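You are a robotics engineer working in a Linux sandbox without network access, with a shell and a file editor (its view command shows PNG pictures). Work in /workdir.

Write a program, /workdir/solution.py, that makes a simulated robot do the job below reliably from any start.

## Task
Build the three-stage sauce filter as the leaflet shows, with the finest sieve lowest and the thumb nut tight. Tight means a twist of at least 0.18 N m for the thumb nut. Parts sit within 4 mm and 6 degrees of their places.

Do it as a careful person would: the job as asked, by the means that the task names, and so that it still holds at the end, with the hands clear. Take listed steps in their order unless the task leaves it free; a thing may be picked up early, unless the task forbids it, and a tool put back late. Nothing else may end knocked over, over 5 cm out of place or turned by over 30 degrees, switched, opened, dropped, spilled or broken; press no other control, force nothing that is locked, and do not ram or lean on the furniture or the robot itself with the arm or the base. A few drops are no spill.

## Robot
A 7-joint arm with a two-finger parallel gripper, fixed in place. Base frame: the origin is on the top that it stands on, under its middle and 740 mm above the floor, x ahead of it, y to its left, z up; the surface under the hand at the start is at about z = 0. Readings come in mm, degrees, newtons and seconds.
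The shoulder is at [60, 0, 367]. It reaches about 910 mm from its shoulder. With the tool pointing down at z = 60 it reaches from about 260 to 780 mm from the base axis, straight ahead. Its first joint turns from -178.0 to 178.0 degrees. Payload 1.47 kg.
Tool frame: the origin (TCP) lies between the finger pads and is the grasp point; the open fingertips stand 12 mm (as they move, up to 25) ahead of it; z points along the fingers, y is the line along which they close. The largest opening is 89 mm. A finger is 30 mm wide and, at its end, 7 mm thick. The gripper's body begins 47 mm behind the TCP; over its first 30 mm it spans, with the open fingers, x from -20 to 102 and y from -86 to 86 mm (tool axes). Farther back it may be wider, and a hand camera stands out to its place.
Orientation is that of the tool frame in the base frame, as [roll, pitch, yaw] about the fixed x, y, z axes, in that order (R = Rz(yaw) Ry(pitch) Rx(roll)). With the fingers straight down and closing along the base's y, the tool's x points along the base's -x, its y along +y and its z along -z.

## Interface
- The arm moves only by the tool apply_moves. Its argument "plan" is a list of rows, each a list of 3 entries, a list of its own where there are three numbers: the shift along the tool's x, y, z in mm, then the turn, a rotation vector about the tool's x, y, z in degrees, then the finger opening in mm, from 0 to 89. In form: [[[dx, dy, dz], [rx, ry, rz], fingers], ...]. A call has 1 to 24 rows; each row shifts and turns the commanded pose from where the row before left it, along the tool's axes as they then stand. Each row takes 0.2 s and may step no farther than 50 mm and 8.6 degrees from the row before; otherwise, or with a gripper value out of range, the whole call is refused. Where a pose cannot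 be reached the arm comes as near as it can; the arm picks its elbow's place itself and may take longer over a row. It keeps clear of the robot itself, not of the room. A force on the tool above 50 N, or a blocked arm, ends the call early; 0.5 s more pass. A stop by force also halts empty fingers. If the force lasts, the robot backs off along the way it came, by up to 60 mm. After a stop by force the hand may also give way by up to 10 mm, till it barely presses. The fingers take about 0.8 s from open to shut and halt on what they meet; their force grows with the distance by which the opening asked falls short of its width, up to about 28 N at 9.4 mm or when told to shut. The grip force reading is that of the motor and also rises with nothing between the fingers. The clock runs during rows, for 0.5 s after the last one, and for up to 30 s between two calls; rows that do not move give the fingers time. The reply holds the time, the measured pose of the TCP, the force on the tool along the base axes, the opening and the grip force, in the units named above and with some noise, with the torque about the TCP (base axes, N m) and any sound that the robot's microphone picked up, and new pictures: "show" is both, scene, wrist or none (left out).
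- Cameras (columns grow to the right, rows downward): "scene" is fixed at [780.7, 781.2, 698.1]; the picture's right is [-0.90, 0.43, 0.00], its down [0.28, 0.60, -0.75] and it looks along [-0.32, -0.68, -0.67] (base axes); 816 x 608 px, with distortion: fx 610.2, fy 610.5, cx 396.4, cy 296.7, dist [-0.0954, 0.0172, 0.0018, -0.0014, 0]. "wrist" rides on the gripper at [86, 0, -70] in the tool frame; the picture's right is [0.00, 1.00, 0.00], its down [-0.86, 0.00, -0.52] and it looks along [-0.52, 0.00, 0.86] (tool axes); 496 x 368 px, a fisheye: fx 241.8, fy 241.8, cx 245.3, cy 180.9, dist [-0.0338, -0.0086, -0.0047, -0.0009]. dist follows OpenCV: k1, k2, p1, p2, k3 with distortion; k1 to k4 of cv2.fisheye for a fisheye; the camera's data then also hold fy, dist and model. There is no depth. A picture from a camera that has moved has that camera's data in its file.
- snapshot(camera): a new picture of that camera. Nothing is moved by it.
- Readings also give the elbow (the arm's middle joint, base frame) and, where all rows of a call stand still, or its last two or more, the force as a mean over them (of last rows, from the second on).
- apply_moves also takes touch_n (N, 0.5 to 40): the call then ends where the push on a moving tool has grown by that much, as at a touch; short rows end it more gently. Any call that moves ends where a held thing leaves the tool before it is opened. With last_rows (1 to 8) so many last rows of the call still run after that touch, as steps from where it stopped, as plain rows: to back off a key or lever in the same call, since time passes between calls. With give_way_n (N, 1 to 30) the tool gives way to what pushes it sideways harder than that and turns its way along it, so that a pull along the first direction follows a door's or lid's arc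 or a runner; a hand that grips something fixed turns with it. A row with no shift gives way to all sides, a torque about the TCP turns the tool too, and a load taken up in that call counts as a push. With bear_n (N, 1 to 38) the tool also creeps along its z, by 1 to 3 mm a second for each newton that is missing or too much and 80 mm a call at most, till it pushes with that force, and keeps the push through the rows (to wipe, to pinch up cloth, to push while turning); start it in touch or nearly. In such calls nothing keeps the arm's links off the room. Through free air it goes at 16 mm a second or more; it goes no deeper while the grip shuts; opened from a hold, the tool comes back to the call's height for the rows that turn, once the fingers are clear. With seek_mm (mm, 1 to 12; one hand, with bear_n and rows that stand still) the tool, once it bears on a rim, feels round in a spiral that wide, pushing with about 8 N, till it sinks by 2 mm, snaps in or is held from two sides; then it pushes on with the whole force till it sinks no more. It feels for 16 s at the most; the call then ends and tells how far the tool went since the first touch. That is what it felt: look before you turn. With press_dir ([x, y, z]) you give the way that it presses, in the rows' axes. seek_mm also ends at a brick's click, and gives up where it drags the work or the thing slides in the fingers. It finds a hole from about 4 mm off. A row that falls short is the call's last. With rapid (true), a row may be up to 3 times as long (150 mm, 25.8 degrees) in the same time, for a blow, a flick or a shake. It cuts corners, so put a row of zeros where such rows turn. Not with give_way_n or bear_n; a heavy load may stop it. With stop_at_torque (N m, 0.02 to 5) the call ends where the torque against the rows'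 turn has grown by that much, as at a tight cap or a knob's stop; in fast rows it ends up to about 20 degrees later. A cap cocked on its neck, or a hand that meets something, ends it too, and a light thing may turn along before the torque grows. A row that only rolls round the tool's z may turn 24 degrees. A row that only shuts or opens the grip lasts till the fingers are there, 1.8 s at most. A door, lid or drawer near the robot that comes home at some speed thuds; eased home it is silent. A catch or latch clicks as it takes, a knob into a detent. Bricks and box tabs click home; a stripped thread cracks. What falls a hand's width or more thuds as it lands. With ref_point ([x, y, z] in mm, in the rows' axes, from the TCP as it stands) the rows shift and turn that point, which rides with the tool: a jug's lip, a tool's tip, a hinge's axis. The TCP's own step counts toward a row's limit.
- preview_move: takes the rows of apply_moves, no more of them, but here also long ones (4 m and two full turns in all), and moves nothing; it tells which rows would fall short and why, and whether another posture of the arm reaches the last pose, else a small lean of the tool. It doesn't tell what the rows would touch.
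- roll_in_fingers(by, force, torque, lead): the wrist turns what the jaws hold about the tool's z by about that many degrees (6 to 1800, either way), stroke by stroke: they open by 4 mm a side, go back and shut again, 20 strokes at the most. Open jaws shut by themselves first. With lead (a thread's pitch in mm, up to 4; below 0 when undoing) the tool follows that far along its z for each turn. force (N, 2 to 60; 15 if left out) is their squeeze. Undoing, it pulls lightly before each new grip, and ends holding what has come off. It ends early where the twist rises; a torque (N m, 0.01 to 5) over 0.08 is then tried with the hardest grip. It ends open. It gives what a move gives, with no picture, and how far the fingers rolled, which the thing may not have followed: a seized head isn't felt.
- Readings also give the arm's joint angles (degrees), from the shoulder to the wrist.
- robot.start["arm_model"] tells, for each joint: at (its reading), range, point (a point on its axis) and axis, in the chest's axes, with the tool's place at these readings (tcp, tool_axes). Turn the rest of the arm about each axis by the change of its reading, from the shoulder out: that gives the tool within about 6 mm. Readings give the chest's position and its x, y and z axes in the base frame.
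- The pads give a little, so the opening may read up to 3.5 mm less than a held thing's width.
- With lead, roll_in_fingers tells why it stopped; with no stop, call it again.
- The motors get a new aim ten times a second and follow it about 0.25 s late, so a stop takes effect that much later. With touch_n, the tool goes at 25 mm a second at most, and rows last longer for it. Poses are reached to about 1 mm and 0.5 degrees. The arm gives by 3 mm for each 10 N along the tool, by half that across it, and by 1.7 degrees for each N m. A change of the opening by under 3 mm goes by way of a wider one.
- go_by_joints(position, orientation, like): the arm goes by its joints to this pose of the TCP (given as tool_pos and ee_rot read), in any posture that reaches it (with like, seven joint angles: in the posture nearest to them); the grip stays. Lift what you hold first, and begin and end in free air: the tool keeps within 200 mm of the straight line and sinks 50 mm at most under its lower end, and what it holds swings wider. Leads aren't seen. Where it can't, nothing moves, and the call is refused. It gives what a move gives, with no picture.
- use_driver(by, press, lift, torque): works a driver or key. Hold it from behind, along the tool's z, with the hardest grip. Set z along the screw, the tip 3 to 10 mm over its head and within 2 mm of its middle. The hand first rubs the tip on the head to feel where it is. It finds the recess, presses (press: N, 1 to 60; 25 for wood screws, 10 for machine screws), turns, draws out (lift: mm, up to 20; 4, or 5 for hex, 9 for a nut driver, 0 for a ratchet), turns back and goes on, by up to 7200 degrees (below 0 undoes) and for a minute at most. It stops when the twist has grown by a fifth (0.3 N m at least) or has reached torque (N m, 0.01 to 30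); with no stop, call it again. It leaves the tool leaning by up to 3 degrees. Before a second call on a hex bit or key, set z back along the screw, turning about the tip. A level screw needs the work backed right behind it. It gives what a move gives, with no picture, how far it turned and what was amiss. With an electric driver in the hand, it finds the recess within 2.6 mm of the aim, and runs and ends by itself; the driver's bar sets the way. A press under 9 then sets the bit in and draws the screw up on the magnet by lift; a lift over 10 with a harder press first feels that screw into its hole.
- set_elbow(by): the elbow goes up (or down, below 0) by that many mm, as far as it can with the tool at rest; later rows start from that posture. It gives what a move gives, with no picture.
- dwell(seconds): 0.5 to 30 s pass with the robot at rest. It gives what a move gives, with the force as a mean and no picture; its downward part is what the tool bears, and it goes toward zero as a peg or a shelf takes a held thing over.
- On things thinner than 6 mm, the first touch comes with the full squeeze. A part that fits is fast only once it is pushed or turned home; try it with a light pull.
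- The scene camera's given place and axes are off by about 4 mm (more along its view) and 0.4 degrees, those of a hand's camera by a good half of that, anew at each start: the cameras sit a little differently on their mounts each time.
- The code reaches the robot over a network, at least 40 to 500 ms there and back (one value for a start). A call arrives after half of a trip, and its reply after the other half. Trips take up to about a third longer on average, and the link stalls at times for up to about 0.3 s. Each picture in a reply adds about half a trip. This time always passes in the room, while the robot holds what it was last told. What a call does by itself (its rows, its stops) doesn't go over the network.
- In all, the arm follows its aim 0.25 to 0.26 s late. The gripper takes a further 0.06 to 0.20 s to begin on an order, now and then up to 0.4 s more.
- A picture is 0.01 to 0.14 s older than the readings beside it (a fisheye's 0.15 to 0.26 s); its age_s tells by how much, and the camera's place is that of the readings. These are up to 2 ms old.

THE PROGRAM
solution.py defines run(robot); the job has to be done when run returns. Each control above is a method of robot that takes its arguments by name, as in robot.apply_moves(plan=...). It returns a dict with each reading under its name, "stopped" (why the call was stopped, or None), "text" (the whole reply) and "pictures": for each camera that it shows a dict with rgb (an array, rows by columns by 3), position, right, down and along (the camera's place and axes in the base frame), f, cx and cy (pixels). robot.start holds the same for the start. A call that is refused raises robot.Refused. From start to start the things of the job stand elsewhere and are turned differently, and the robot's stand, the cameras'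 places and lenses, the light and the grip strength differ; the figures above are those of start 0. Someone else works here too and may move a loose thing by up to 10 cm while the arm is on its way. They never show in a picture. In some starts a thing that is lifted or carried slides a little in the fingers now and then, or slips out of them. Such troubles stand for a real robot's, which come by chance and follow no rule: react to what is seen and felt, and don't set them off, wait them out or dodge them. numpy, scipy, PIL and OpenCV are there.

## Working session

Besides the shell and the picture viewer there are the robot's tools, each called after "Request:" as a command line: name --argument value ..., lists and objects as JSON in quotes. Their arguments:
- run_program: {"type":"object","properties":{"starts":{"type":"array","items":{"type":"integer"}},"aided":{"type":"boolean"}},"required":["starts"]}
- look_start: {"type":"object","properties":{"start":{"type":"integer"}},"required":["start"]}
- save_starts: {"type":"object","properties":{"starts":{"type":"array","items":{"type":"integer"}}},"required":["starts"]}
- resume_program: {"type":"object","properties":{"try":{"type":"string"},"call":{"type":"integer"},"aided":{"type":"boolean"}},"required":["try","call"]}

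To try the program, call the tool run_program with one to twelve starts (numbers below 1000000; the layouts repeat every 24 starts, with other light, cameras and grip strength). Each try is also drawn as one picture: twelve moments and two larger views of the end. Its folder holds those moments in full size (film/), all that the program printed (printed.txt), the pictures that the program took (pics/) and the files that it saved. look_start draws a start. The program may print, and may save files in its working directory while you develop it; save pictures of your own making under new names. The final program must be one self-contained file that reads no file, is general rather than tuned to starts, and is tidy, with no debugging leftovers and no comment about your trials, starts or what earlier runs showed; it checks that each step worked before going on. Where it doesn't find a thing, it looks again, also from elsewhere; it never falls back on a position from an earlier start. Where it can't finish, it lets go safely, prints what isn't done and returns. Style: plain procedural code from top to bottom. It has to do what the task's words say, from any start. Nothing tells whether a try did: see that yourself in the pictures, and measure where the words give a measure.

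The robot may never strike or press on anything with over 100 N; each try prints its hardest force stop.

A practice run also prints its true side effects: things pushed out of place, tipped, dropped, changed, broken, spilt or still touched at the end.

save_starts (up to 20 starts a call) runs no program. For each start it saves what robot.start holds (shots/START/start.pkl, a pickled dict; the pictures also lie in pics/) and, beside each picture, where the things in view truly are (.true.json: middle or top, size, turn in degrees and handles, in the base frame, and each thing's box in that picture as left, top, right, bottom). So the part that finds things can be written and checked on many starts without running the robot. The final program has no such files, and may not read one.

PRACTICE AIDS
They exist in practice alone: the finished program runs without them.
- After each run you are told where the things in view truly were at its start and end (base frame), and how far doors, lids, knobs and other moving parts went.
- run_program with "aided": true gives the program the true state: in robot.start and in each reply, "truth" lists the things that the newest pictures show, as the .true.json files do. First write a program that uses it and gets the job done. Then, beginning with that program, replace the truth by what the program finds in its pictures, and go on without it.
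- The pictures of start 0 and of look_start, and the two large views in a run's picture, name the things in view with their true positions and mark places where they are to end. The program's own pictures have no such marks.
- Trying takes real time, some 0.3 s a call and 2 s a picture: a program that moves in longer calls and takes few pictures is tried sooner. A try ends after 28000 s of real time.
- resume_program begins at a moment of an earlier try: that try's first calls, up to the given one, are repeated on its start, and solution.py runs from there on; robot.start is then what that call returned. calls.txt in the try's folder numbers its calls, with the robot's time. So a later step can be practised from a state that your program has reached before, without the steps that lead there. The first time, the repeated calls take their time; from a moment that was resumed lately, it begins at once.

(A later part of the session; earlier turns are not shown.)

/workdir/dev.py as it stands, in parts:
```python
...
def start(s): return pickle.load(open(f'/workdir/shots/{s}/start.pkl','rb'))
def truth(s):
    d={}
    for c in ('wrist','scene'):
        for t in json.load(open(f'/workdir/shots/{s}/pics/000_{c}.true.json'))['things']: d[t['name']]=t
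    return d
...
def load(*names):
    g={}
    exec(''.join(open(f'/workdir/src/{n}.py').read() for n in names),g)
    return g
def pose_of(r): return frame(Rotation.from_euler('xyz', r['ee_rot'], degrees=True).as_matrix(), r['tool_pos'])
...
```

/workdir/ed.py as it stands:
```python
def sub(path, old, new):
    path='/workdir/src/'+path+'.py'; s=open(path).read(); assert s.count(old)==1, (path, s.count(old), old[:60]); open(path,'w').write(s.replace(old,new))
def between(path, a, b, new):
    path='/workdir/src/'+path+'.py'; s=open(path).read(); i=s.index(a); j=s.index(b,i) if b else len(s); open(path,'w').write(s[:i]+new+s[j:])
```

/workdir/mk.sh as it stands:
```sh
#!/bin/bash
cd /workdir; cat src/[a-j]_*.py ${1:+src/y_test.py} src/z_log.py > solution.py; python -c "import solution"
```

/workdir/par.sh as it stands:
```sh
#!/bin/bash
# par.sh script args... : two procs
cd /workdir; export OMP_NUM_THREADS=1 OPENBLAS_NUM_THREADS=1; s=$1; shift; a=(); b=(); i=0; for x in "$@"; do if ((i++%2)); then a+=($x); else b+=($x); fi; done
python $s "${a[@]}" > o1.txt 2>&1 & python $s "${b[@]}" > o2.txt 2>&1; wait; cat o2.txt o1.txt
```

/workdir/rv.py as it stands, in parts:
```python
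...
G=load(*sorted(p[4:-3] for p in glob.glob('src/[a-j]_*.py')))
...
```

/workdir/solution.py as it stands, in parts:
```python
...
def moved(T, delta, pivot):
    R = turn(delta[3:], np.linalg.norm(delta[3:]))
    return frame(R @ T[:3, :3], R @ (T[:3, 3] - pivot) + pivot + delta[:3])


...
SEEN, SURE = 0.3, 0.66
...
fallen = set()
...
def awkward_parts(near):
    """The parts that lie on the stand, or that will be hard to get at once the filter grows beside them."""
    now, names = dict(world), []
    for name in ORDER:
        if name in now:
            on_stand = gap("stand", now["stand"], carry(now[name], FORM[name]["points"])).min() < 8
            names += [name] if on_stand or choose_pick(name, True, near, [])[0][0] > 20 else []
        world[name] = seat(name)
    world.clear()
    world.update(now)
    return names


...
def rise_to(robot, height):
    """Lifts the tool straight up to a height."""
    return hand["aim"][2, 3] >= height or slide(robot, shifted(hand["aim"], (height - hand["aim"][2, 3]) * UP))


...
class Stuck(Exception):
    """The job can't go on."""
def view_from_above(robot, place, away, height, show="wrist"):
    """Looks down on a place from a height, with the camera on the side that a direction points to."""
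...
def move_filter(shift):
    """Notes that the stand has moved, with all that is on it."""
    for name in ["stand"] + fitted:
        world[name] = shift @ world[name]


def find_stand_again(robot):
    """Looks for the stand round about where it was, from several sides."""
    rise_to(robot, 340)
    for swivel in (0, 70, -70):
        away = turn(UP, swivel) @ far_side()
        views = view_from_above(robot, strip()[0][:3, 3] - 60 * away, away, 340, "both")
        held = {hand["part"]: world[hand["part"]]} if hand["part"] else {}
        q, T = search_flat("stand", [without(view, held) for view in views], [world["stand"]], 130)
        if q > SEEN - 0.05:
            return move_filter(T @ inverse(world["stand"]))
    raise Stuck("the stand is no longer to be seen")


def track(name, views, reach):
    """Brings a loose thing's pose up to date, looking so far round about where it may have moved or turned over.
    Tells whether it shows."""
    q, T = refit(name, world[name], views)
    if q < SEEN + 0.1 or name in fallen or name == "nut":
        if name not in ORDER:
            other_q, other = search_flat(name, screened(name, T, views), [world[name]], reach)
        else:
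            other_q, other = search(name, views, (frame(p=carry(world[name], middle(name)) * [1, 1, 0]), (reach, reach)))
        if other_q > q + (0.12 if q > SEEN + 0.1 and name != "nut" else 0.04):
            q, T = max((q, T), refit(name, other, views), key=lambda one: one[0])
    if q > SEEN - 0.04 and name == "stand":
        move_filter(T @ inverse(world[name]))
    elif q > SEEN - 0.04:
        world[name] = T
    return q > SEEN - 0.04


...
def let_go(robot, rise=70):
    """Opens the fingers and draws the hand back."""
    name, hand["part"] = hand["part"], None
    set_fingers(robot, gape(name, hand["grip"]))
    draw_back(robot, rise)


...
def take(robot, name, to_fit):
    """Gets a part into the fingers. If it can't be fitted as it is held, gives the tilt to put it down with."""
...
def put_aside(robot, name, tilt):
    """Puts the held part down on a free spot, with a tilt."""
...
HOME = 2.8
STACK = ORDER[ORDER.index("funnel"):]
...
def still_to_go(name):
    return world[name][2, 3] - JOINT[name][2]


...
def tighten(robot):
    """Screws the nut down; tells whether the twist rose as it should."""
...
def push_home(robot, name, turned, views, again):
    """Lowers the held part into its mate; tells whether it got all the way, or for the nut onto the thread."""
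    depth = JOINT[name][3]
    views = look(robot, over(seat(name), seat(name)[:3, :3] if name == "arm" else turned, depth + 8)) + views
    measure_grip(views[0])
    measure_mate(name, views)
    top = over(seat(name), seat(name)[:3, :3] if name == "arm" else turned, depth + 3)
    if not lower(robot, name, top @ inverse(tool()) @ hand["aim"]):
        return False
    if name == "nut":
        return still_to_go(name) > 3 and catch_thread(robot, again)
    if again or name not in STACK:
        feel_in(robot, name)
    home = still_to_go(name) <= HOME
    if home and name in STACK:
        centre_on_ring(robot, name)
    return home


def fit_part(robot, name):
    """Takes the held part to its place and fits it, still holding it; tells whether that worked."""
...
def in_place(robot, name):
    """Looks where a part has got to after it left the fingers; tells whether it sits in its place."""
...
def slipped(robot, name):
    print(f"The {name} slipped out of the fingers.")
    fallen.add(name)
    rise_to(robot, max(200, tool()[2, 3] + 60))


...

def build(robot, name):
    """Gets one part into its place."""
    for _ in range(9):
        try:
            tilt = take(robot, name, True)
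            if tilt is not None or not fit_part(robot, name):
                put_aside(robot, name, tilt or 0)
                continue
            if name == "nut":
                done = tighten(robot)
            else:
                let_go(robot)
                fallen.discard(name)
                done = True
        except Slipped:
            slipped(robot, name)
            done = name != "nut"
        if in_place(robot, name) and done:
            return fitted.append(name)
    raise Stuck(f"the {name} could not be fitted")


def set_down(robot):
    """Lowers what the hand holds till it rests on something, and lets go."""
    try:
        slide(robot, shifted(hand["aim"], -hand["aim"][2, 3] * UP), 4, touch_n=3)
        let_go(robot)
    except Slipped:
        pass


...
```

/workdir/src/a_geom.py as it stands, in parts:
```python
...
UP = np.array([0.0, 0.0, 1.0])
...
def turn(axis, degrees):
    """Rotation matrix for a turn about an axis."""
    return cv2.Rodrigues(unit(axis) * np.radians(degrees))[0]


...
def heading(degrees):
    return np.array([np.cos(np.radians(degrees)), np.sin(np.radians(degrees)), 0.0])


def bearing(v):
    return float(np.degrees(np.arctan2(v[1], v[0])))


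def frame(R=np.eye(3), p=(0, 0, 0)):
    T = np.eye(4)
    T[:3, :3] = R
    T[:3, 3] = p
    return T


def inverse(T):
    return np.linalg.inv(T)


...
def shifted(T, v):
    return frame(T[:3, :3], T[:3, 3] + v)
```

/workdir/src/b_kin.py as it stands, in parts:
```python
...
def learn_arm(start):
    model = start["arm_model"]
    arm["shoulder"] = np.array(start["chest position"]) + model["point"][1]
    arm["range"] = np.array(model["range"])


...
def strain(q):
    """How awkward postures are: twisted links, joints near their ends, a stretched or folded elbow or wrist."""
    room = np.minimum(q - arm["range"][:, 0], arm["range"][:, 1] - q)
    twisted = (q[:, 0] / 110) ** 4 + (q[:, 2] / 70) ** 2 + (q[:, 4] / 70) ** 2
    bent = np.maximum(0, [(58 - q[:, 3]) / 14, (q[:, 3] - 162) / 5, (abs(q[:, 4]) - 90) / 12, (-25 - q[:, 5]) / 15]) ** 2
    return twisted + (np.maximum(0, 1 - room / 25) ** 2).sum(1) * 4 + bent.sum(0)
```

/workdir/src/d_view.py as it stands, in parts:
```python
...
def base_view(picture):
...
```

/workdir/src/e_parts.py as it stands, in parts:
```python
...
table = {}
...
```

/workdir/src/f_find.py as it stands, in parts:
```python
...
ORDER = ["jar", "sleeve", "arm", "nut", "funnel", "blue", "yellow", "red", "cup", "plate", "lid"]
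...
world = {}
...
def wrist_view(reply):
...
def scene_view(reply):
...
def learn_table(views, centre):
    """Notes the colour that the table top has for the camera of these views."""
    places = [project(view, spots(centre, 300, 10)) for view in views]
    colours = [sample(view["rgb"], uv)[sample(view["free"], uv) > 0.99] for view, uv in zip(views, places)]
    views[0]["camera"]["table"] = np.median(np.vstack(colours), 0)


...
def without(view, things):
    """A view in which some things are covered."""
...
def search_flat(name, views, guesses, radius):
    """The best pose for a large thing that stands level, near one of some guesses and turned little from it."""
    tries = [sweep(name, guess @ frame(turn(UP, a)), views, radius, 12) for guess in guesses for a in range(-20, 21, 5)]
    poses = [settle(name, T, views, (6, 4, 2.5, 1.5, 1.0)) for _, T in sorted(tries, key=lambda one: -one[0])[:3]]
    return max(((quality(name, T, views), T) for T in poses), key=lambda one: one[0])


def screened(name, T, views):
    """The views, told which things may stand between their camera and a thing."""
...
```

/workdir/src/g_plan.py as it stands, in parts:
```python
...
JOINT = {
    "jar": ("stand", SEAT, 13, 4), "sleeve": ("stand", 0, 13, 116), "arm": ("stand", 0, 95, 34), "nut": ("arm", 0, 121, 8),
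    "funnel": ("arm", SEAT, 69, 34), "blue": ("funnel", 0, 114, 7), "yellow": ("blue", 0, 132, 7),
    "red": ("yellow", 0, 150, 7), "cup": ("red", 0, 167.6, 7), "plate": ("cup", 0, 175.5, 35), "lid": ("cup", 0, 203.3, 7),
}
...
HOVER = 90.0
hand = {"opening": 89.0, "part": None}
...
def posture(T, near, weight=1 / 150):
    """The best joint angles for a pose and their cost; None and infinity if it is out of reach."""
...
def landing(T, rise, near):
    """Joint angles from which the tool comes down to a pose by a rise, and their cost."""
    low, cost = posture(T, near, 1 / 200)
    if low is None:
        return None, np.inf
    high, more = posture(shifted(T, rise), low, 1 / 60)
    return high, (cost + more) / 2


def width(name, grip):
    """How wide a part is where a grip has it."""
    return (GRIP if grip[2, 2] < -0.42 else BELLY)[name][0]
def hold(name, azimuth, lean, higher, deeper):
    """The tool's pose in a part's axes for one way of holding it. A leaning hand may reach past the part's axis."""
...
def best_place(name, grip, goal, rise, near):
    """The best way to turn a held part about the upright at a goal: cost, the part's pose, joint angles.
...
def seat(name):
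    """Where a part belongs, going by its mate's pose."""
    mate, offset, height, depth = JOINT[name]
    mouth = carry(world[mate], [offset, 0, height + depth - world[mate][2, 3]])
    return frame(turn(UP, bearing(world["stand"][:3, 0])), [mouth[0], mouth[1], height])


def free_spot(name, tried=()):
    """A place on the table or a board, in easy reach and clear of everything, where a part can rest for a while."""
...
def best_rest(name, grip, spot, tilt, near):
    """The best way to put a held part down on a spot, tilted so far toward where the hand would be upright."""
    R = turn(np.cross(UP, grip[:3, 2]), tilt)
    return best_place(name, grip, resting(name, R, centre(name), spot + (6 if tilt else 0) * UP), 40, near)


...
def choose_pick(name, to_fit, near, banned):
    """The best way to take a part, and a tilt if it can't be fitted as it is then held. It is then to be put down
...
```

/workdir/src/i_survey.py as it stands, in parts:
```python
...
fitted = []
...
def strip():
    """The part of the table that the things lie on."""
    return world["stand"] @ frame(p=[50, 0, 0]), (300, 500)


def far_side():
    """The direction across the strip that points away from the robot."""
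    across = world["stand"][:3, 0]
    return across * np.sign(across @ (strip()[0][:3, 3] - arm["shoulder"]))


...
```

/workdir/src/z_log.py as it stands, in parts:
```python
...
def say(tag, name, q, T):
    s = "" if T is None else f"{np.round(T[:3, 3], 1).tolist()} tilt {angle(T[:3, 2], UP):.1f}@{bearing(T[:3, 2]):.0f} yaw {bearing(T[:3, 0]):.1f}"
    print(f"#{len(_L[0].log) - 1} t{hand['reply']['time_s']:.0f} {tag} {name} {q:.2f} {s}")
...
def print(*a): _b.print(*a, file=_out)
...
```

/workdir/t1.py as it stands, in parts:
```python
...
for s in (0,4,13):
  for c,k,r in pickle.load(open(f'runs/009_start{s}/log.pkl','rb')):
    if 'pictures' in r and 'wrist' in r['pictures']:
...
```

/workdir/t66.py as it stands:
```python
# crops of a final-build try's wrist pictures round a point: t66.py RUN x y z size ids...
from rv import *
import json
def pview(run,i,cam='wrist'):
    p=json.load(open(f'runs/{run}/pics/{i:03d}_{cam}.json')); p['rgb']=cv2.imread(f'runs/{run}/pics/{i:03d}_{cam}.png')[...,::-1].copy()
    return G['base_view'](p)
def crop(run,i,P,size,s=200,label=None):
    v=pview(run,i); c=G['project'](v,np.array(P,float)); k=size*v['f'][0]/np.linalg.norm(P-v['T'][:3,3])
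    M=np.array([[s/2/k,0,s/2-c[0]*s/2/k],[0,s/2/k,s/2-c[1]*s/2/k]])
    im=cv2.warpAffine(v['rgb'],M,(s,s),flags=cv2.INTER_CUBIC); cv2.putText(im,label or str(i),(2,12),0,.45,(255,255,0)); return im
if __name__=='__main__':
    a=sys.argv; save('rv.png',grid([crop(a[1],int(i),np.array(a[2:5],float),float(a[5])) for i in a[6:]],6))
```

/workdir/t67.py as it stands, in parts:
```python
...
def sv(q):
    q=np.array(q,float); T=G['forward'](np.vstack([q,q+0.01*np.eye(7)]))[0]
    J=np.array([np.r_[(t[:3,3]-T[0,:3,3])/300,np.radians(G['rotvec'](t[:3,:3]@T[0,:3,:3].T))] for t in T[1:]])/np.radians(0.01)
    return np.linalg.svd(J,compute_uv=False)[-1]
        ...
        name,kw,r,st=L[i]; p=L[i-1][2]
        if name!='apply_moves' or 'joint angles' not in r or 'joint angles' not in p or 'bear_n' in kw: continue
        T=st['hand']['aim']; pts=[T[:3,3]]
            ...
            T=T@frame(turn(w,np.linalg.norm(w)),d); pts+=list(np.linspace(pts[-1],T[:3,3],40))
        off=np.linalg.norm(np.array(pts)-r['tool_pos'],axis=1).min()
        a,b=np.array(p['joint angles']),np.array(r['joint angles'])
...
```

```bash
cd /workdir && ls -la runs/*/log.pkl | awk '{printf "%s %dM|",$9,$5/1e6}' | sed 's/runs\///g; s/\/log.pkl//g'; echo; python t67.py $(ls runs/*/log.pkl | cut -d/ -f2) | head -14; cat > t68.py <<'E'
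from t67 import *
G['learn_arm'](pickle.load(open('shots/5/start.pkl','rb')))
print('q2 down, q6 across', [-30,-20,-10,-5,0,5,10,20,30,50])
for q5,q3,q4 in ((14.7,1.7,156),(0,0,156),(40,0,156),(15,40,156),(15,0,135)):
    print('q5,q3,q4',q5,q3,q4)
    for q2 in (-15,-6,0,6,15,30):
        print('  ',q2,[round(float(sv([-21,q2,q3,q4,q5,q6,-10])),2) for q6 in (-30,-20,-10,-5,0,5,10,20,30,50)])
E
python t68.py
```

```text
008_start21 2M|009_start0 8M|009_start1 8M|009_start10 8M|009_start11 8M|009_start13 8M|009_start14 8M|009_start16 8M|009_start19 8M|009_start21 27M|009_start4 8M|009_start6 8M|009_start8 8M|011_start0 21M|014_start61 29M|
q2 down, q6 across [-30, -20, -10, -5, 0, 5, 10, 20, 30, 50]
q5,q3,q4 14.7 1.7 156
   -15 [0.15, 0.12, 0.1, 0.11, 0.13, 0.15, 0.18, 0.26, 0.34, 0.5]
   -6 [0.14, 0.09, 0.05, 0.05, 0.07, 0.11, 0.15, 0.23, 0.33, 0.49]
   0 [0.14, 0.09, 0.02, 0.01, 0.05, 0.09, 0.14, 0.23, 0.33, 0.49]
   6 [0.16, 0.1, 0.05, 0.05, 0.07, 0.1, 0.14, 0.24, 0.34, 0.49]
   15 [0.19, 0.15, 0.12, 0.12, 0.13, 0.16, 0.19, 0.27, 0.37, 0.49]
   30 [0.25, 0.24, 0.24, 0.24, 0.26, 0.28, 0.3, 0.36, 0.43, 0.49]
q5,q3,q4 0 0 156
   -15 [0.15, 0.12, 0.11, 0.11, 0.13, 0.16, 0.19, 0.26, 0.35, 0.5]
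   -6 [0.14, 0.09, 0.05, 0.05, 0.07, 0.11, 0.15, 0.24, 0.34, 0.5]
   0 [0.15, 0.09, 0.02, 0.01, 0.05, 0.09, 0.14, 0.23, 0.34, 0.5]
   6 [0.16, 0.11, 0.06, 0.05, 0.07, 0.11, 0.15, 0.24, 0.35, 0.5]
   15 [0.19, 0.15, 0.13, 0.13, 0.14, 0.17, 0.2, 0.29, 0.39, 0.5]
   30 [0.27, 0.26, 0.26, 0.27, 0.29, 0.31, 0.34, 0.42, 0.49, 0.5]
q5,q3,q4 40 0 156
   -15 [0.13, 0.09, 0.07, 0.08, 0.1, 0.12, 0.15, 0.22, 0.29, 0.44]
   -6 [0.13, 0.08, 0.03, 0.04, 0.06, 0.1, 0.13, 0.21, 0.28, 0.44]
   0 [0.13, 0.07, 0.01, 0.02, 0.05, 0.09, 0.13, 0.2, 0.28, 0.44]
   6 [0.14, 0.08, 0.04, 0.04, 0.06, 0.09, 0.13, 0.2, 0.28, 0.44]
   15 [0.15, 0.11, 0.08, 0.08, 0.1, 0.12, 0.15, 0.22, 0.29, 0.44]
   30 [0.19, 0.16, 0.15, 0.16, 0.17, 0.18, 0.21, 0.26, 0.32, 0.45]
q5,q3,q4 15 40 156
   -15 [0.14, 0.12, 0.11, 0.12, 0.14, 0.16, 0.18, 0.23, 0.27, 0.33]
   -6 [0.12, 0.08, 0.05, 0.05, 0.07, 0.1, 0.13, 0.19, 0.24, 0.31]
   0 [0.12, 0.07, 0.01, 0.02, 0.05, 0.08, 0.12, 0.18, 0.24, 0.3]
   6 [0.14, 0.09, 0.05, 0.05, 0.07, 0.1, 0.13, 0.19, 0.24, 0.31]
   15 [0.18, 0.15, 0.13, 0.14, 0.15, 0.16, 0.18, 0.23, 0.27, 0.32]
   30 [0.27, 0.27, 0.27, 0.28, 0.29, 0.3, 0.32, 0.34, 0.36, 0.37]
q5,q3,q4 15 0 135
   -15 [0.15, 0.11, 0.1, 0.11, 0.13, 0.15, 0.18, 0.25, 0.32, 0.45]
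   -6 [0.14, 0.08, 0.04, 0.05, 0.08, 0.11, 0.15, 0.22, 0.31, 0.45]
   0 [0.14, 0.07, 0.01, 0.03, 0.06, 0.1, 0.14, 0.22, 0.31, 0.45]
   6 [0.15, 0.09, 0.04, 0.05, 0.08, 0.11, 0.15, 0.23, 0.31, 0.45]
   15 [0.17, 0.13, 0.1, 0.11, 0.12, 0.15, 0.18, 0.26, 0.34, 0.45]
   30 [0.23, 0.21, 0.2, 0.21, 0.22, 0.25, 0.27, 0.33, 0.4, 0.46]Traceback (most recent call last):
  File "/workdir/t67.py", line 13, in <module>
    name,kw,r,st=L[i]; p=L[i-1][2]
    ^^^^^^^^^^^^
ValueError: not enough values to unpack (expected 4, got 3)
```

```bash
cd /workdir; grep -l "true.json" *.py | paste -sd' '; python - <<'E'
import json,glob
f=glob.glob('shots/5/**/*scene.true.json',recursive=True)[0]; print(f); d=json.load(open(f)); print(json.dumps(d)[:700])
E
cat t14.py | head -40
```

```text
dev.py
shots/5/pics/000_scene.true.json
{"time_s": 0.0, "things": [{"name": "sieve stand", "centre": [507.0, -133.0, 65.0], "size": [120.0, 155.0, 129.0], "yaw": -35.0, "tilt": 0, "foot_top_z": [0.0, 129.0], "box": [374, 243, 505, 371]}, {"name": "catch jar", "centre": [198.0, 42.0, 42.0], "size": [54.0, 54.0, 64.0], "yaw": -45.0, "tilt": 0, "foot_top_z": [10.0, 74.0], "box": [270, 203, 304, 249]}, {"name": "long sleeve", "centre": [471.0, 15.0, 41.0], "size": [27.0, 26.0, 82.0], "yaw": -144.0, "tilt": 0, "foot_top_z": [0.0, 82.0], "box": [430, 228, 447, 280]}, {"name": "ring arm", "centre": [303.0, 76.0, 23.0], "size": [68.0, 130.0, 26.0], "yaw": -135.0, "tilt": 0, "foot_top_z": [10.0, 36.0], "box": [325, 220, 375, 258]}, {"name"
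# offline: survey from logged pictures, compare with truth, then plan everything
from rv import *
import time,builtins
globals().update({k:v for k,v in G.items() if k not in('__builtins__',)})
NM={'stand':'sieve stand','blue':'fine blue sieve','yellow':'medium yellow sieve','red':'coarse red sieve','arm':'ring arm','sleeve':'long sleeve','lid':'feed cup lid','plate':'splash plate','nut':'thumb nut','funnel':'steel funnel','cup':'feed cup','jar':'catch jar'}
class Fake:
    Refused=KeyError
    def __init__(s,L):
        s.start=L[0][2]; P=[e[2] for e in L[1:] if 'wrist' in e[2].get('pictures',{})]; s.last=s.start
        s.both=[r for r in P if 'scene' in r['pictures']][:3]; s.one=[r for r in P[:3] if 'scene' not in r['pictures']] or [s.both[1]]
        s.one+=s.one[-1:]*3
    def go_by_joints(s,**k): return s.last
    def apply_moves(s,show=None,**k):
        if show: s.last=(s.both if show=='both' else s.one).pop(0)
        return s.last
Q={}
def note(tag,n,q,T): Q[n]=q
def replay(run):
    L=log(run); R=Fake(L)
    for k in ('world','cameras','fitted','table','fallen'): G[k].clear()
    hand.update(opening=89.,part=None); G['say']=note; Q.clear()
    learn_arm(R.start); take_note(R.start,pose_of(R.start)); survey(R); return L
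def plan_all():
    out=[]; q=np.array([0,0,0,110,0,60,0.]); t0=time.time()
    aw=awkward_parts(q); out.append(f'{time.time()-t0:.0f}s')
    for n in aw:
        p,_=choose_pick(n,False,q,[]); out.append(f'CLEAR {n} {p[0]:.0f}')
        if np.isfinite(p[0]): world[n]=resting(n,np.eye(3),centre(n),free_spot(n))
    for n in ORDER:
        if n not in world: world[n]=seat(n); continue
        p,d=choose_pick(n,True,q,[])
        if p[0]>6: out.append(f'{n} {p[0]:.0f}'+('' if d else ' aside'))
        world[n]=seat(n)
    return ', '.join(out)
G['hunt']=lambda *a:False
if __name__=='__main__':
  for run in sys.argv[1:]:
    t0=time.time(); L=replay(run); s=int(run.split('start')[1]); tr=truth(s%24); out=[]
    for n,m in NM.items():
        if n not in world: out.append(f'{n} MISSING {Q.get(n,0):.2f}'); continue
```

```bash
cd /workdir && cat > t69.py <<'E'
# plan every layout from the true places (parts taken as upright); how near to singular are the vertical moves?
from t67 import *
import time
globals().update({k:v for k,v in G.items() if k not in('__builtins__','__name__')})
NM={'stand':'sieve stand','blue':'fine blue sieve','yellow':'medium yellow sieve','red':'coarse red sieve','arm':'ring arm','sleeve':'long sleeve','lid':'feed cup lid','plate':'splash plate','nut':'thumb nut','funnel':'steel funnel','cup':'feed cup','jar':'catch jar'}
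def setup(s):
    learn_arm(pickle.load(open(f'shots/{s}/start.pkl','rb'))); tr=truth(s); world.clear(); table.clear(); hand['reply']={'opening':89}
    for n,m in NM.items():
        if m not in tr: continue
        t=tr[m]; p=np.r_[t['centre'][:2],max(0,t['foot_top_z'][0])]
        if n in('stand','arm'): world[n]=frame(turn(UP,t['yaw']-90),p-52*heading(t['yaw']-90))
        else: world[n]=frame(p=p)
    table['middle']=frame(turn(UP,bearing(far_side())),strip()[0][:3,3]); world['leaflet']=table['middle']@frame(p=[170,0,0])
def path(T,high,top,more):
    qs=[high]
    for z in list(np.linspace(top,0,8)[1:])+list(np.linspace(0,more,6)[1:]):
        q=posture(shifted(T,z*UP),qs[-1],1/10)[0]
        if q is not None: qs.append(q)
    k=min(qs,key=sv); return sv(k),k
tot=0;cnt=0;t0=time.time()
for s in map(int,sys.argv[1:]):
    setup(s); q=np.array([0,0,0,110,0,60,0.]); out=[]
    for n in ORDER:
        if n in world:
            (c,P,g,j),tilt=choose_pick(n,True,q,[])
            if not np.isfinite(c): out.append(f'{n} INF')
            else:
                tot+=c; cnt+=1
                if c>18: out.append(f'{n} c{c:.0f}')
                res=[('pick',*path(P@g,j,90,90))]; q=j
                rise=JOINT[n][3]+25 if tilt is None else 40
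                _,T,j=best_place(n,g,seat(n),rise,q) if tilt is None else best_rest(n,g,free_spot(n),tilt,q)
                if j is not None: res.append(('place' if tilt is None else 'rest',*path(T@g,j,rise,70))); q=j
                out+=[f'{n} {w} {v:.2f}'+('' if np.hypot(k[1],k[5]+8)<22 else f' {k[1:6].round().astype(int).tolist()}') for w,v,k in res if v<0.1]
        world[n]=seat(n)
    if out: print(s,', '.join(out))
print('mean cost',round(tot/cnt,2),'time',round(time.time()-t0))
E
timeout 560 ./par.sh t69.py $(seq 0 23) | cut -c1-260
```

```text
0 plate pick 0.04 [-2, -74, 168, 3, 22], lid place 0.05 [5, -91, 122, 6, 58]
2 arm INF, blue pick 0.05 [-3, -81, 164, -9, 37], plate pick 0.09 [2, 62, 158, -5, 21], plate place 0.05 [4, 86, 130, -5, 49]
4 arm pick 0.04 [-1, -78, 161, 14, 27], yellow place 0.05 [3, -82, 145, 5, 35]
6 blue pick 0.04 [3, 83, 159, -8, 51]
8 cup pick 0.02 [-2, -88, 162, -8, 38]
10 blue place 0.10 [-2, -71, 144, -1, 27]
12 blue pick 0.02 [-3, -90, 166, -11, 45], yellow pick 0.08 [3, -71, 158, -12, 27]
14 blue pick 0.06 [2, -73, 163, 6, 37], plate place 0.02 [0, -88, 130, -1, 51]
16 nut place 0.07 [3, -76, 147, 5, 33], yellow pick 0.03 [-3, -83, 164, 6, 36], lid pick 0.05 [3, -79, 156, 9, 34]
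18 blue pick 0.02 [3, -87, 163, -9, 56], plate pick 0.07 [-2, -70, 164, -2, 27], plate place 0.04 [4, 90, 128, -8, 62]
20 plate pick 0.05 [2, 77, 159, -4, 31]
22 blue pick 0.05 [2, 77, 165, -8, 45]
mean cost 1.45 time 58
1 blue pick 0.05 [-2, -77, 165, -4, 26]
3 red pick 0.05 [1, 75, 167, 0, 32]
5 arm pick 0.05 [-1, -75, 161, 15, 27], cup place 0.01, lid place 0.06 [-4, 84, 123, 5, 58]
7 cup pick 0.09 [3, -71, 158, 8, 41]
9 blue pick 0.05 [-1, -76, 167, 12, 42], plate pick 0.07 [2, 72, 158, -6, 31]
13 arm pick 0.10 [2, -61, 162, 11, 27], red place 0.06 [-3, 83, 134, 5, 37], cup place 0.02
15 yellow pick 0.02 [1, -86, 157, -11, 31], cup pick 0.03 [0, 81, 161, 0, 19], lid place 0.07 [-4, 82, 120, 5, 60]
17 arm pick 0.05 [-1, 79, 156, 2, 34], funnel pick 0.02 [2, -83, 160, 18, 28], plate place 0.06 [-4, 82, 135, 5, 45]
19 cup pick 0.04 [-1, -83, 159, -6, 41]
21 funnel place 0.04 [0, 80, 153, 0, 27]
23 cup place 0.03 [0, 81, 144, -4, 16]
mean cost 1.48 time 58
```

```bash
cd /workdir && python - <<'E'
from ed import *
sub('b_kin','''    return twisted + (np.maximum(0, 1 - room / 25) ** 2).sum(1) * 4 + bent.sum(0)
''','''    return twisted + (np.maximum(0, 1 - room / 25) ** 2).sum(1) * 4 + bent.sum(0)


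def singular_gap(q):
    """How many degrees postures are from having the upper arm upright and the wrist straight at once.
    There the arm loses a way to move, and a small step of the tool may swing it far aside."""
    return np.hypot(q[..., 1], q[..., 5] + 8)
''')
sub('g_plan','''    high, more = posture(shifted(T, rise), low, 1 / 60)
    return high, (cost + more) / 2
''','''    high, more = posture(shifted(T, rise), low, 1 / 60)
    if high is None:
        return None, np.inf
    way = np.linspace(low, low + (high - low) * max(1, HOVER / np.linalg.norm(rise)), 8)
    return high, (cost + more) / 2 + (max(0, 22 - singular_gap(way).min()) / 6) ** 2
''')
E
python - <<'E'
s=open('t69.py').read()
s=s.replace("k=min(qs,key=sv); return sv(k),k","k=min(qs,key=singular_gap); return singular_gap(k),high")
s=s.replace("""out+=[f'{n} {w} {v:.2f}'+('' if np.hypot(k[1],k[5]+8)<22 else f' {k[1:6].round().astype(int).tolist()}') for w,v,k in res if v<0.1]""","""out+=[f'{n} {w} gap{v:.0f}' for w,v,k in res if v<20]+[f'{n} {w} sv{sv(k):.2f} {k[1:3].round().tolist()}' for w,v,k in res if sv(k)<0.13]""")
open('t69.py','w').write(s)
E
timeout 560 ./par.sh t69.py $(seq 0 23) | cut -c1-260
```

```text
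2 arm INF
mean cost 1.47 time 58
mean cost 1.5 time 60
```

```bash
cd /workdir; cat runs/0{17,18,19,20,21}_*/out.txt | awk '$3=="mate"{print $4,$5}' | sort -k1,1 -k2,2n | awk '{n[$1]++; if(n[$1]<=4) s[$1]=s[$1]" "$2} END{for(k in n) printf "%s(%d)%s|",k,n[k],s[k]}'; echo; grep -h " again " runs/0*/out.txt | cut -c1-60 | head -5; cat runs/0{17,18,19,20,21}_*/out.txt | awk '($3=="pushed"||$3=="sought")&&$5<-1.5{print $3,$4,$5}' | sort -k3,3n | head -12 | paste -sd'|'
cat > t70.py <<'E'
from t66 import *
globals().update({k:v for k,v in G.items() if k not in('__builtins__','__name__')})
S=pickle.load(open('shots/5/start.pkl','rb')); learn_arm(S); told=inverse(pose_of(S))@base_view(S['pictures']['wrist'])['T']
def reply(run,i,opening):
    pics={}
    for cam in('wrist','scene'):
        if glob.glob(f'runs/{run}/pics/{i:03d}_{cam}.json'):
            p=json.load(open(f'runs/{run}/pics/{i:03d}_{cam}.json')); p['rgb']=cv2.imread(f'runs/{run}/pics/{i:03d}_{cam}.png')[...,::-1].copy(); pics[cam]=p
    T=base_view(pics['wrist'])['T']@inverse(told)
    return {'pictures':pics,'tool_pos':T[:3,3],'ee_rot':Rotation.from_matrix(T[:3,:3]).as_euler('xyz',degrees=True),'opening':opening,'joint angles':posture(T,np.array([0,0,0,110,0,60,0.]))[0]}
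run='023_start197'; C=np.array([506,-130,0.])
learn_table([wrist_view(reply(run,i,89)) for i in(6,8,10)],C); learn_table([scene_view(reply(run,8,89))],C)
world['stand']=frame(turn(UP,-125),[536,-88,0])
for n in ORDER[:8]: world[n]=seat(n); fitted.append(n)
if __name__=='__main__':
  for i in(192,194,196):
    r=reply(run,i,57); views=[wrist_view(r),scene_view(r)]; cup=pose_of(r)@inverse(hold('cup',0,-30,0,8))
    for tag,vs in(('both',views),('wrist',views[:1]),('scr',screened('stand',world['stand'],views))):
        q,T=search_flat('stand',[without(v,{'cup':cup}) for v in vs],[world['stand']],130); print(i,tag,round(q,2),T[:2,3].round(),round(bearing(T[:3,0])),end=' | ')
    print()
E
python t70.py
```

```text
stand(633) 0.14 0.20 0.22 0.24|funnel(112) 0.25 0.27 0.29 0.29|red(115) 0.09 0.12 0.13 0.13|yellow(112) 0.33 0.34 0.34 0.35|arm(350) 0.14 0.16 0.17 0.18|cup(264) 0.33 0.35 0.35 0.35|blue(112) 0.27 0.27 0.27 0.27|
#71 t210 again stand 0.41 [535.5, -90.9, -0.4] tilt 0.0@179 
#76 t220 again stand 0.41 [535.6, -90.9, -0.4] tilt 0.0@179 
#81 t230 again stand 0.41 [535.4, -90.7, -0.4] tilt 0.0@-176
#86 t239 again stand 0.40 [535.7, -91.0, -0.4] tilt 0.0@-176
#105 t280 again stand 0.41 [535.6, -91.0, -0.4] tilt 0.0@-17
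pushed jar -3.77|sought arm -3.23|pushed jar -3.00|pushed lid -2.51|pushed lid -2.35|pushed jar -2.16|sought sleeve -1.97|pushed lid -1.89|sought lid -1.85|sought arm -1.52
192 both 0.18 [ 526. -100.] -124 | 192 wrist 0.27 [526. -99.] -125 | 192 scr 0.27 [537. -84.] -124 | 
194 both 0.15 [528. -98.] -120 | 194 wrist 0.22 [532. -90.] -124 | 194 scr 0.25 [535. -85.] -123 | 
196 both 0.19 [537. -89.] -125 | 196 wrist 0.18 [533. -95.] -130 | 196 scr 0.26 [539. -86.] -124 | 
```

```bash
cd /workdir && python - <<'E'
from ed import *
between('i_survey','def find_stand_again(robot):','def track(name, views, reach):','''def find_stand_again(robot):
    """Looks from several sides whether the stand has moved. A faint find, as under a tall stack, is too rough to
    count unless it is far off."""
    rise_to(robot, 340)
    for swivel in (0, 70, -70):
        away = turn(UP, swivel) @ far_side()
        views = view_from_above(robot, strip()[0][:3, 3] - 60 * away, away, 340, "both")
        held = {hand["part"]: world[hand["part"]]} if hand["part"] else {}
        views = [without(view, held) for view in screened("stand", world["stand"], views)]
        q, T = search_flat("stand", views, [world["stand"]], 130)
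        say("again", "stand", q, T)
        if q > SEEN - 0.05:
            if q > SEEN + 0.05 or np.linalg.norm((T - world["stand"])[:3, 3]) > 15:
                move_filter(T @ inverse(world["stand"]))
            return


''')
sub('j_work','    home = still_to_go(name) <= HOME\n','    home = -6 < still_to_go(name) <= HOME\n')
between('j_work','def build(robot, name):','def set_down(robot):','''def check_stack(robot):
    """Looks the stack over from the top down; what has come off it is to be fitted again."""
    while fitted and fitted[-1] in STACK:
        name = fitted.pop()
        view_from_above(robot, seat(name)[:3, 3], far_side(), 280)
        if in_place(robot, name):
            return fitted.append(name)


def work_on(robot, name):
    """Takes a part once, and fits it or puts it down where it can be taken better."""
    try:
        tilt = take(robot, name, True)
        if tilt is not None:
            return put_aside(robot, name, tilt)
        if not fit_part(robot, name):
            put_aside(robot, name, 0)
            return check_stack(robot)
        if name == "nut":
            done = tighten(robot)
        else:
            let_go(robot)
            fallen.discard(name)
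            done = True
    except Slipped:
        slipped(robot, name)
        done = name != "nut"
    if in_place(robot, name) and done:
        fitted.append(name)


def build(robot):
    """Gets the parts into their places in the leaflet's order."""
    taken = []
    while fitted != ORDER:
        name = ORDER[len(fitted)]
        if taken.count(name) == 9:
            raise Stuck(f"the {name} could not be fitted")
        taken.append(name)
        work_on(robot, name)


''')
sub('j_work','''        for name in ORDER:
            build(robot, name)
''','''        build(robot)
''')
E
cp src/y_test.py src/x_droptest.py; cat > src/y_test.py <<'E'
_work_on=work_on; _done=[]
def work_on(robot,name):
    _work_on(robot,name)
    if fitted and fitted[-1]=='red' and not _done:
        _done.append(1); belief=dict(world); k=1+int(robot.start['pictures']['scene']['f']*10)%2
        for n in ['red','yellow'][:k]:
            fitted.pop(); put_aside(robot,n,take(robot,n,False)); say('DROP',n,0,world[n])
        world.update({n:belief[n] for n in('red','yellow')}); fitted[:]=ORDER[:8]
E
./mk.sh test
```

```text
(no output)
```

Request:
run_program --starts '[197,181,172]' --aided true

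```text
start 197: the program ran to its end; ended at 658 s after 229 calls; force stops 0; side effects: none; picture: runs/025_start197/film.png
truly, at the start (base frame, mm): sieve stand middle [507.0, -133.0, 65.0], turned -35.0 degrees; catch jar middle [198.0, 42.0, 42.0], turned -45.0 degrees; long sleeve middle [471.0, 15.0, 41.0], turned -144.0 degrees; ring arm middle [303.0, 76.0, 23.0], turned -135.0 degrees; steel funnel middle [404.0, -50.0, 36.0], turned -45.0 degrees; fine blue sieve middle [670.0, -430.0, 23.0], turned -45.0 degrees; medium yellow sieve middle [496.0, -383.0, 13.0], turned -162.0 degrees; coarse red sieve middle [604.0, -364.0, 23.0], turned -45.0 degrees; feed cup middle [810.0, -298.0, 22.0], turned -123.0 degrees; splash plate middle [672.0, -297.0, 26.0], turned -45.0 degrees; feed cup lid middle [608.0, -243.0, 24.0], turned 88.0 degrees; thumb nut middle [665.0, -180.0, 12.0], turned 108.0 degrees; sieve board middle [643.0, -325.0, 5.0], turned -45.0 degrees; funnel board middle [304.0, 14.0, 23.0], turned -45.0 degrees
truly, at the end (base frame, mm): sieve stand middle [507.0, -132.0, 65.0], turned -35.0 degrees; catch jar middle [490.0, -158.0, 45.0], turned -92.0 degrees; long sleeve middle [538.0, -89.0, 54.0], turned -167.0 degrees; ring arm middle [508.0, -132.0, 108.0], turned -35.0 degrees; steel funnel middle [490.0, -156.0, 95.0], turned -64.0 degrees; fine blue sieve middle [490.0, -157.0, 126.0], turned -19.0 degrees; medium yellow sieve middle [491.0, -158.0, 144.0], turned -137.0 degrees; coarse red sieve middle [406.0, -279.0, 13.0], turned -42.0 degrees; feed cup middle [406.0, -279.0, 43.0], turned -16.0 degrees; splash plate middle [672.0, -297.0, 26.0], turned -45.0 degrees; feed cup lid middle [608.0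, -243.0, 24.0], turned 88.0 degrees; thumb nut middle [537.0, -89.0, 132.0], turned 91.0 degrees; sieve board middle [643.0, -325.0, 5.0], turned -45.0 degrees
cpu 73.4 fitted 7 Not done: the red was not found within reach. Still to fit: red, cup, plate, lid.

start 181: the program ran to its end; ended at 766 s after 251 calls; force stops 0; side effects: none; picture: runs/025_start181/film.png
truly, at the start (base frame, mm): sieve stand middle [499.0, -132.0, 65.0], turned 137.0 degrees; catch jar middle [201.0, 56.0, 42.0], turned -42.0 degrees; long sleeve middle [409.0, -131.0, 24.0], turned -132.0 degrees; ring arm middle [271.0, 191.0, 23.0], turned -166.0 degrees; steel funnel middle [336.0, -64.0, 38.0], turned -42.0 degrees; fine blue sieve middle [706.0, -257.0, 23.0], turned -40.0 degrees; medium yellow sieve middle [539.0, -299.0, 23.0], turned -45.0 degrees; coarse red sieve middle [720.0, -361.0, 23.0], turned -37.0 degrees; feed cup middle [807.0, -294.0, 22.0], turned 167.0 degrees; splash plate middle [493.0, -374.0, 16.0], turned 49.0 degrees; feed cup lid middle [624.0, -187.0, 24.0], turned 66.0 degrees; thumb nut middle [423.0, 45.0, 22.0], turned 65.0 degrees; filter leaflet middle [697.0, 30.0, 133.0], turned -40.0 degrees; funnel board middle [308.0, 34.0, 23.0], turned -42.0 degrees
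truly, at the end (base frame, mm): sieve stand middle [498.0, -132.0, 65.0], turned 136.0 degrees; catch jar middle [519.0, -109.0, 45.0], turned -70.0 degrees; long sleeve middle [462.0, -170.0, 54.0], turned -14.0 degrees; ring arm middle [498.0, -133.0, 108.0], turned 136.0 degrees; steel funnel middle [521.0, -111.0, 95.0], turned -40.0 degrees; fine blue sieve middle [520.0, -112.0, 126.0], turned -23.0 degrees; medium yellow sieve middle [520.0, -112.0, 144.0], turned -13.0 degrees; coarse red sieve middle [397.0, -287.0, 13.0], turned -54.0 degrees; feed cup middle [396.0, -287.0, 40.0], turned -26.0 degrees; splash plate middle [493.0, -374.0, 16.0], turned 49.0 degrees; feed cup lid middle [624.0, -187.0, 24.0], turned 66.0 degrees; thumb nut middle [462.0, -170.0, 132.0], turned 64.0 degrees; funnel board middle [308.0, 33.0, 23.0], turned -42.0 degrees
cpu 80.6 fitted 7 Not done: the red was not found within reach. Still to fit: red, cup, plate, lid.

start 172: the program ran to its end; ended at 666 s after 245 calls; force stops 0; side effects: none; picture: runs/025_start172/film.png
truly, at the start (base frame, mm): sieve stand middle [266.0, -349.0, 65.0], turned -90.0 degrees; catch jar middle [187.0, -2.0, 42.0], turned -88.0 degrees; long sleeve middle [158.0, -293.0, 13.0], turned 178.0 degrees; ring arm middle [375.0, -48.0, 19.0], turned 117.0 degrees; steel funnel middle [194.0, -182.0, 38.0], turned -88.0 degrees; fine blue sieve middle [170.0, -678.0, 23.0], turned -90.0 degrees; medium yellow sieve middle [170.0, -492.0, 23.0], turned -90.0 degrees; coarse red sieve middle [148.0, -581.0, 23.0], turned -70.0 degrees; feed cup middle [303.0, -614.0, 32.0], turned 150.0 degrees; splash plate middle [360.0, -707.0, 16.0], turned -42.0 degrees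; feed cup lid middle [300.0, -487.0, 24.0], turned 52.0 degrees; thumb nut middle [324.0, -183.0, 22.0], turned 41.0 degrees; funnel board middle [246.0, -94.0, 23.0], turned -88.0 degrees; filter leaflet middle [501.0, -352.0, 133.0], turned -87.0 degrees
truly, at the end (base frame, mm): sieve stand middle [265.0, -347.0, 65.0], turned -89.0 degrees; catch jar middle [235.0, -348.0, 45.0], turned -171.0 degrees; long sleeve middle [318.0, -346.0, 54.0], turned 40.0 degrees; ring arm middle [266.0, -347.0, 108.0], turned -89.0 degrees; steel funnel middle [235.0, -347.0, 95.0], turned -58.0 degrees; fine blue sieve middle [234.0, -347.0, 126.0], turned -30.0 degrees; medium yellow sieve middle [234.0, -347.0, 144.0], turned -75.0 degrees; coarse red sieve middle [87.0, -409.0, 13.0], turned -162.0 degrees; feed cup middle [87.0, -409.0, 43.0], turned -154.0 degrees; splash plate middle [360.0, -707.0, 16.0], turned -42.0 degrees; feed cup lid middle [300.0, -487.0, 24.0], turned 52.0 degrees; thumb nut middle [317.0, -346.0, 132.0], turned 106.0 degrees; funnel board middle [246.0, -94.0, 23.0], turned -88.0 degrees
cpu 95.7 fitted 7 Not done: the red was not found within reach. Still to fit: red, cup, plate, lid.
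```

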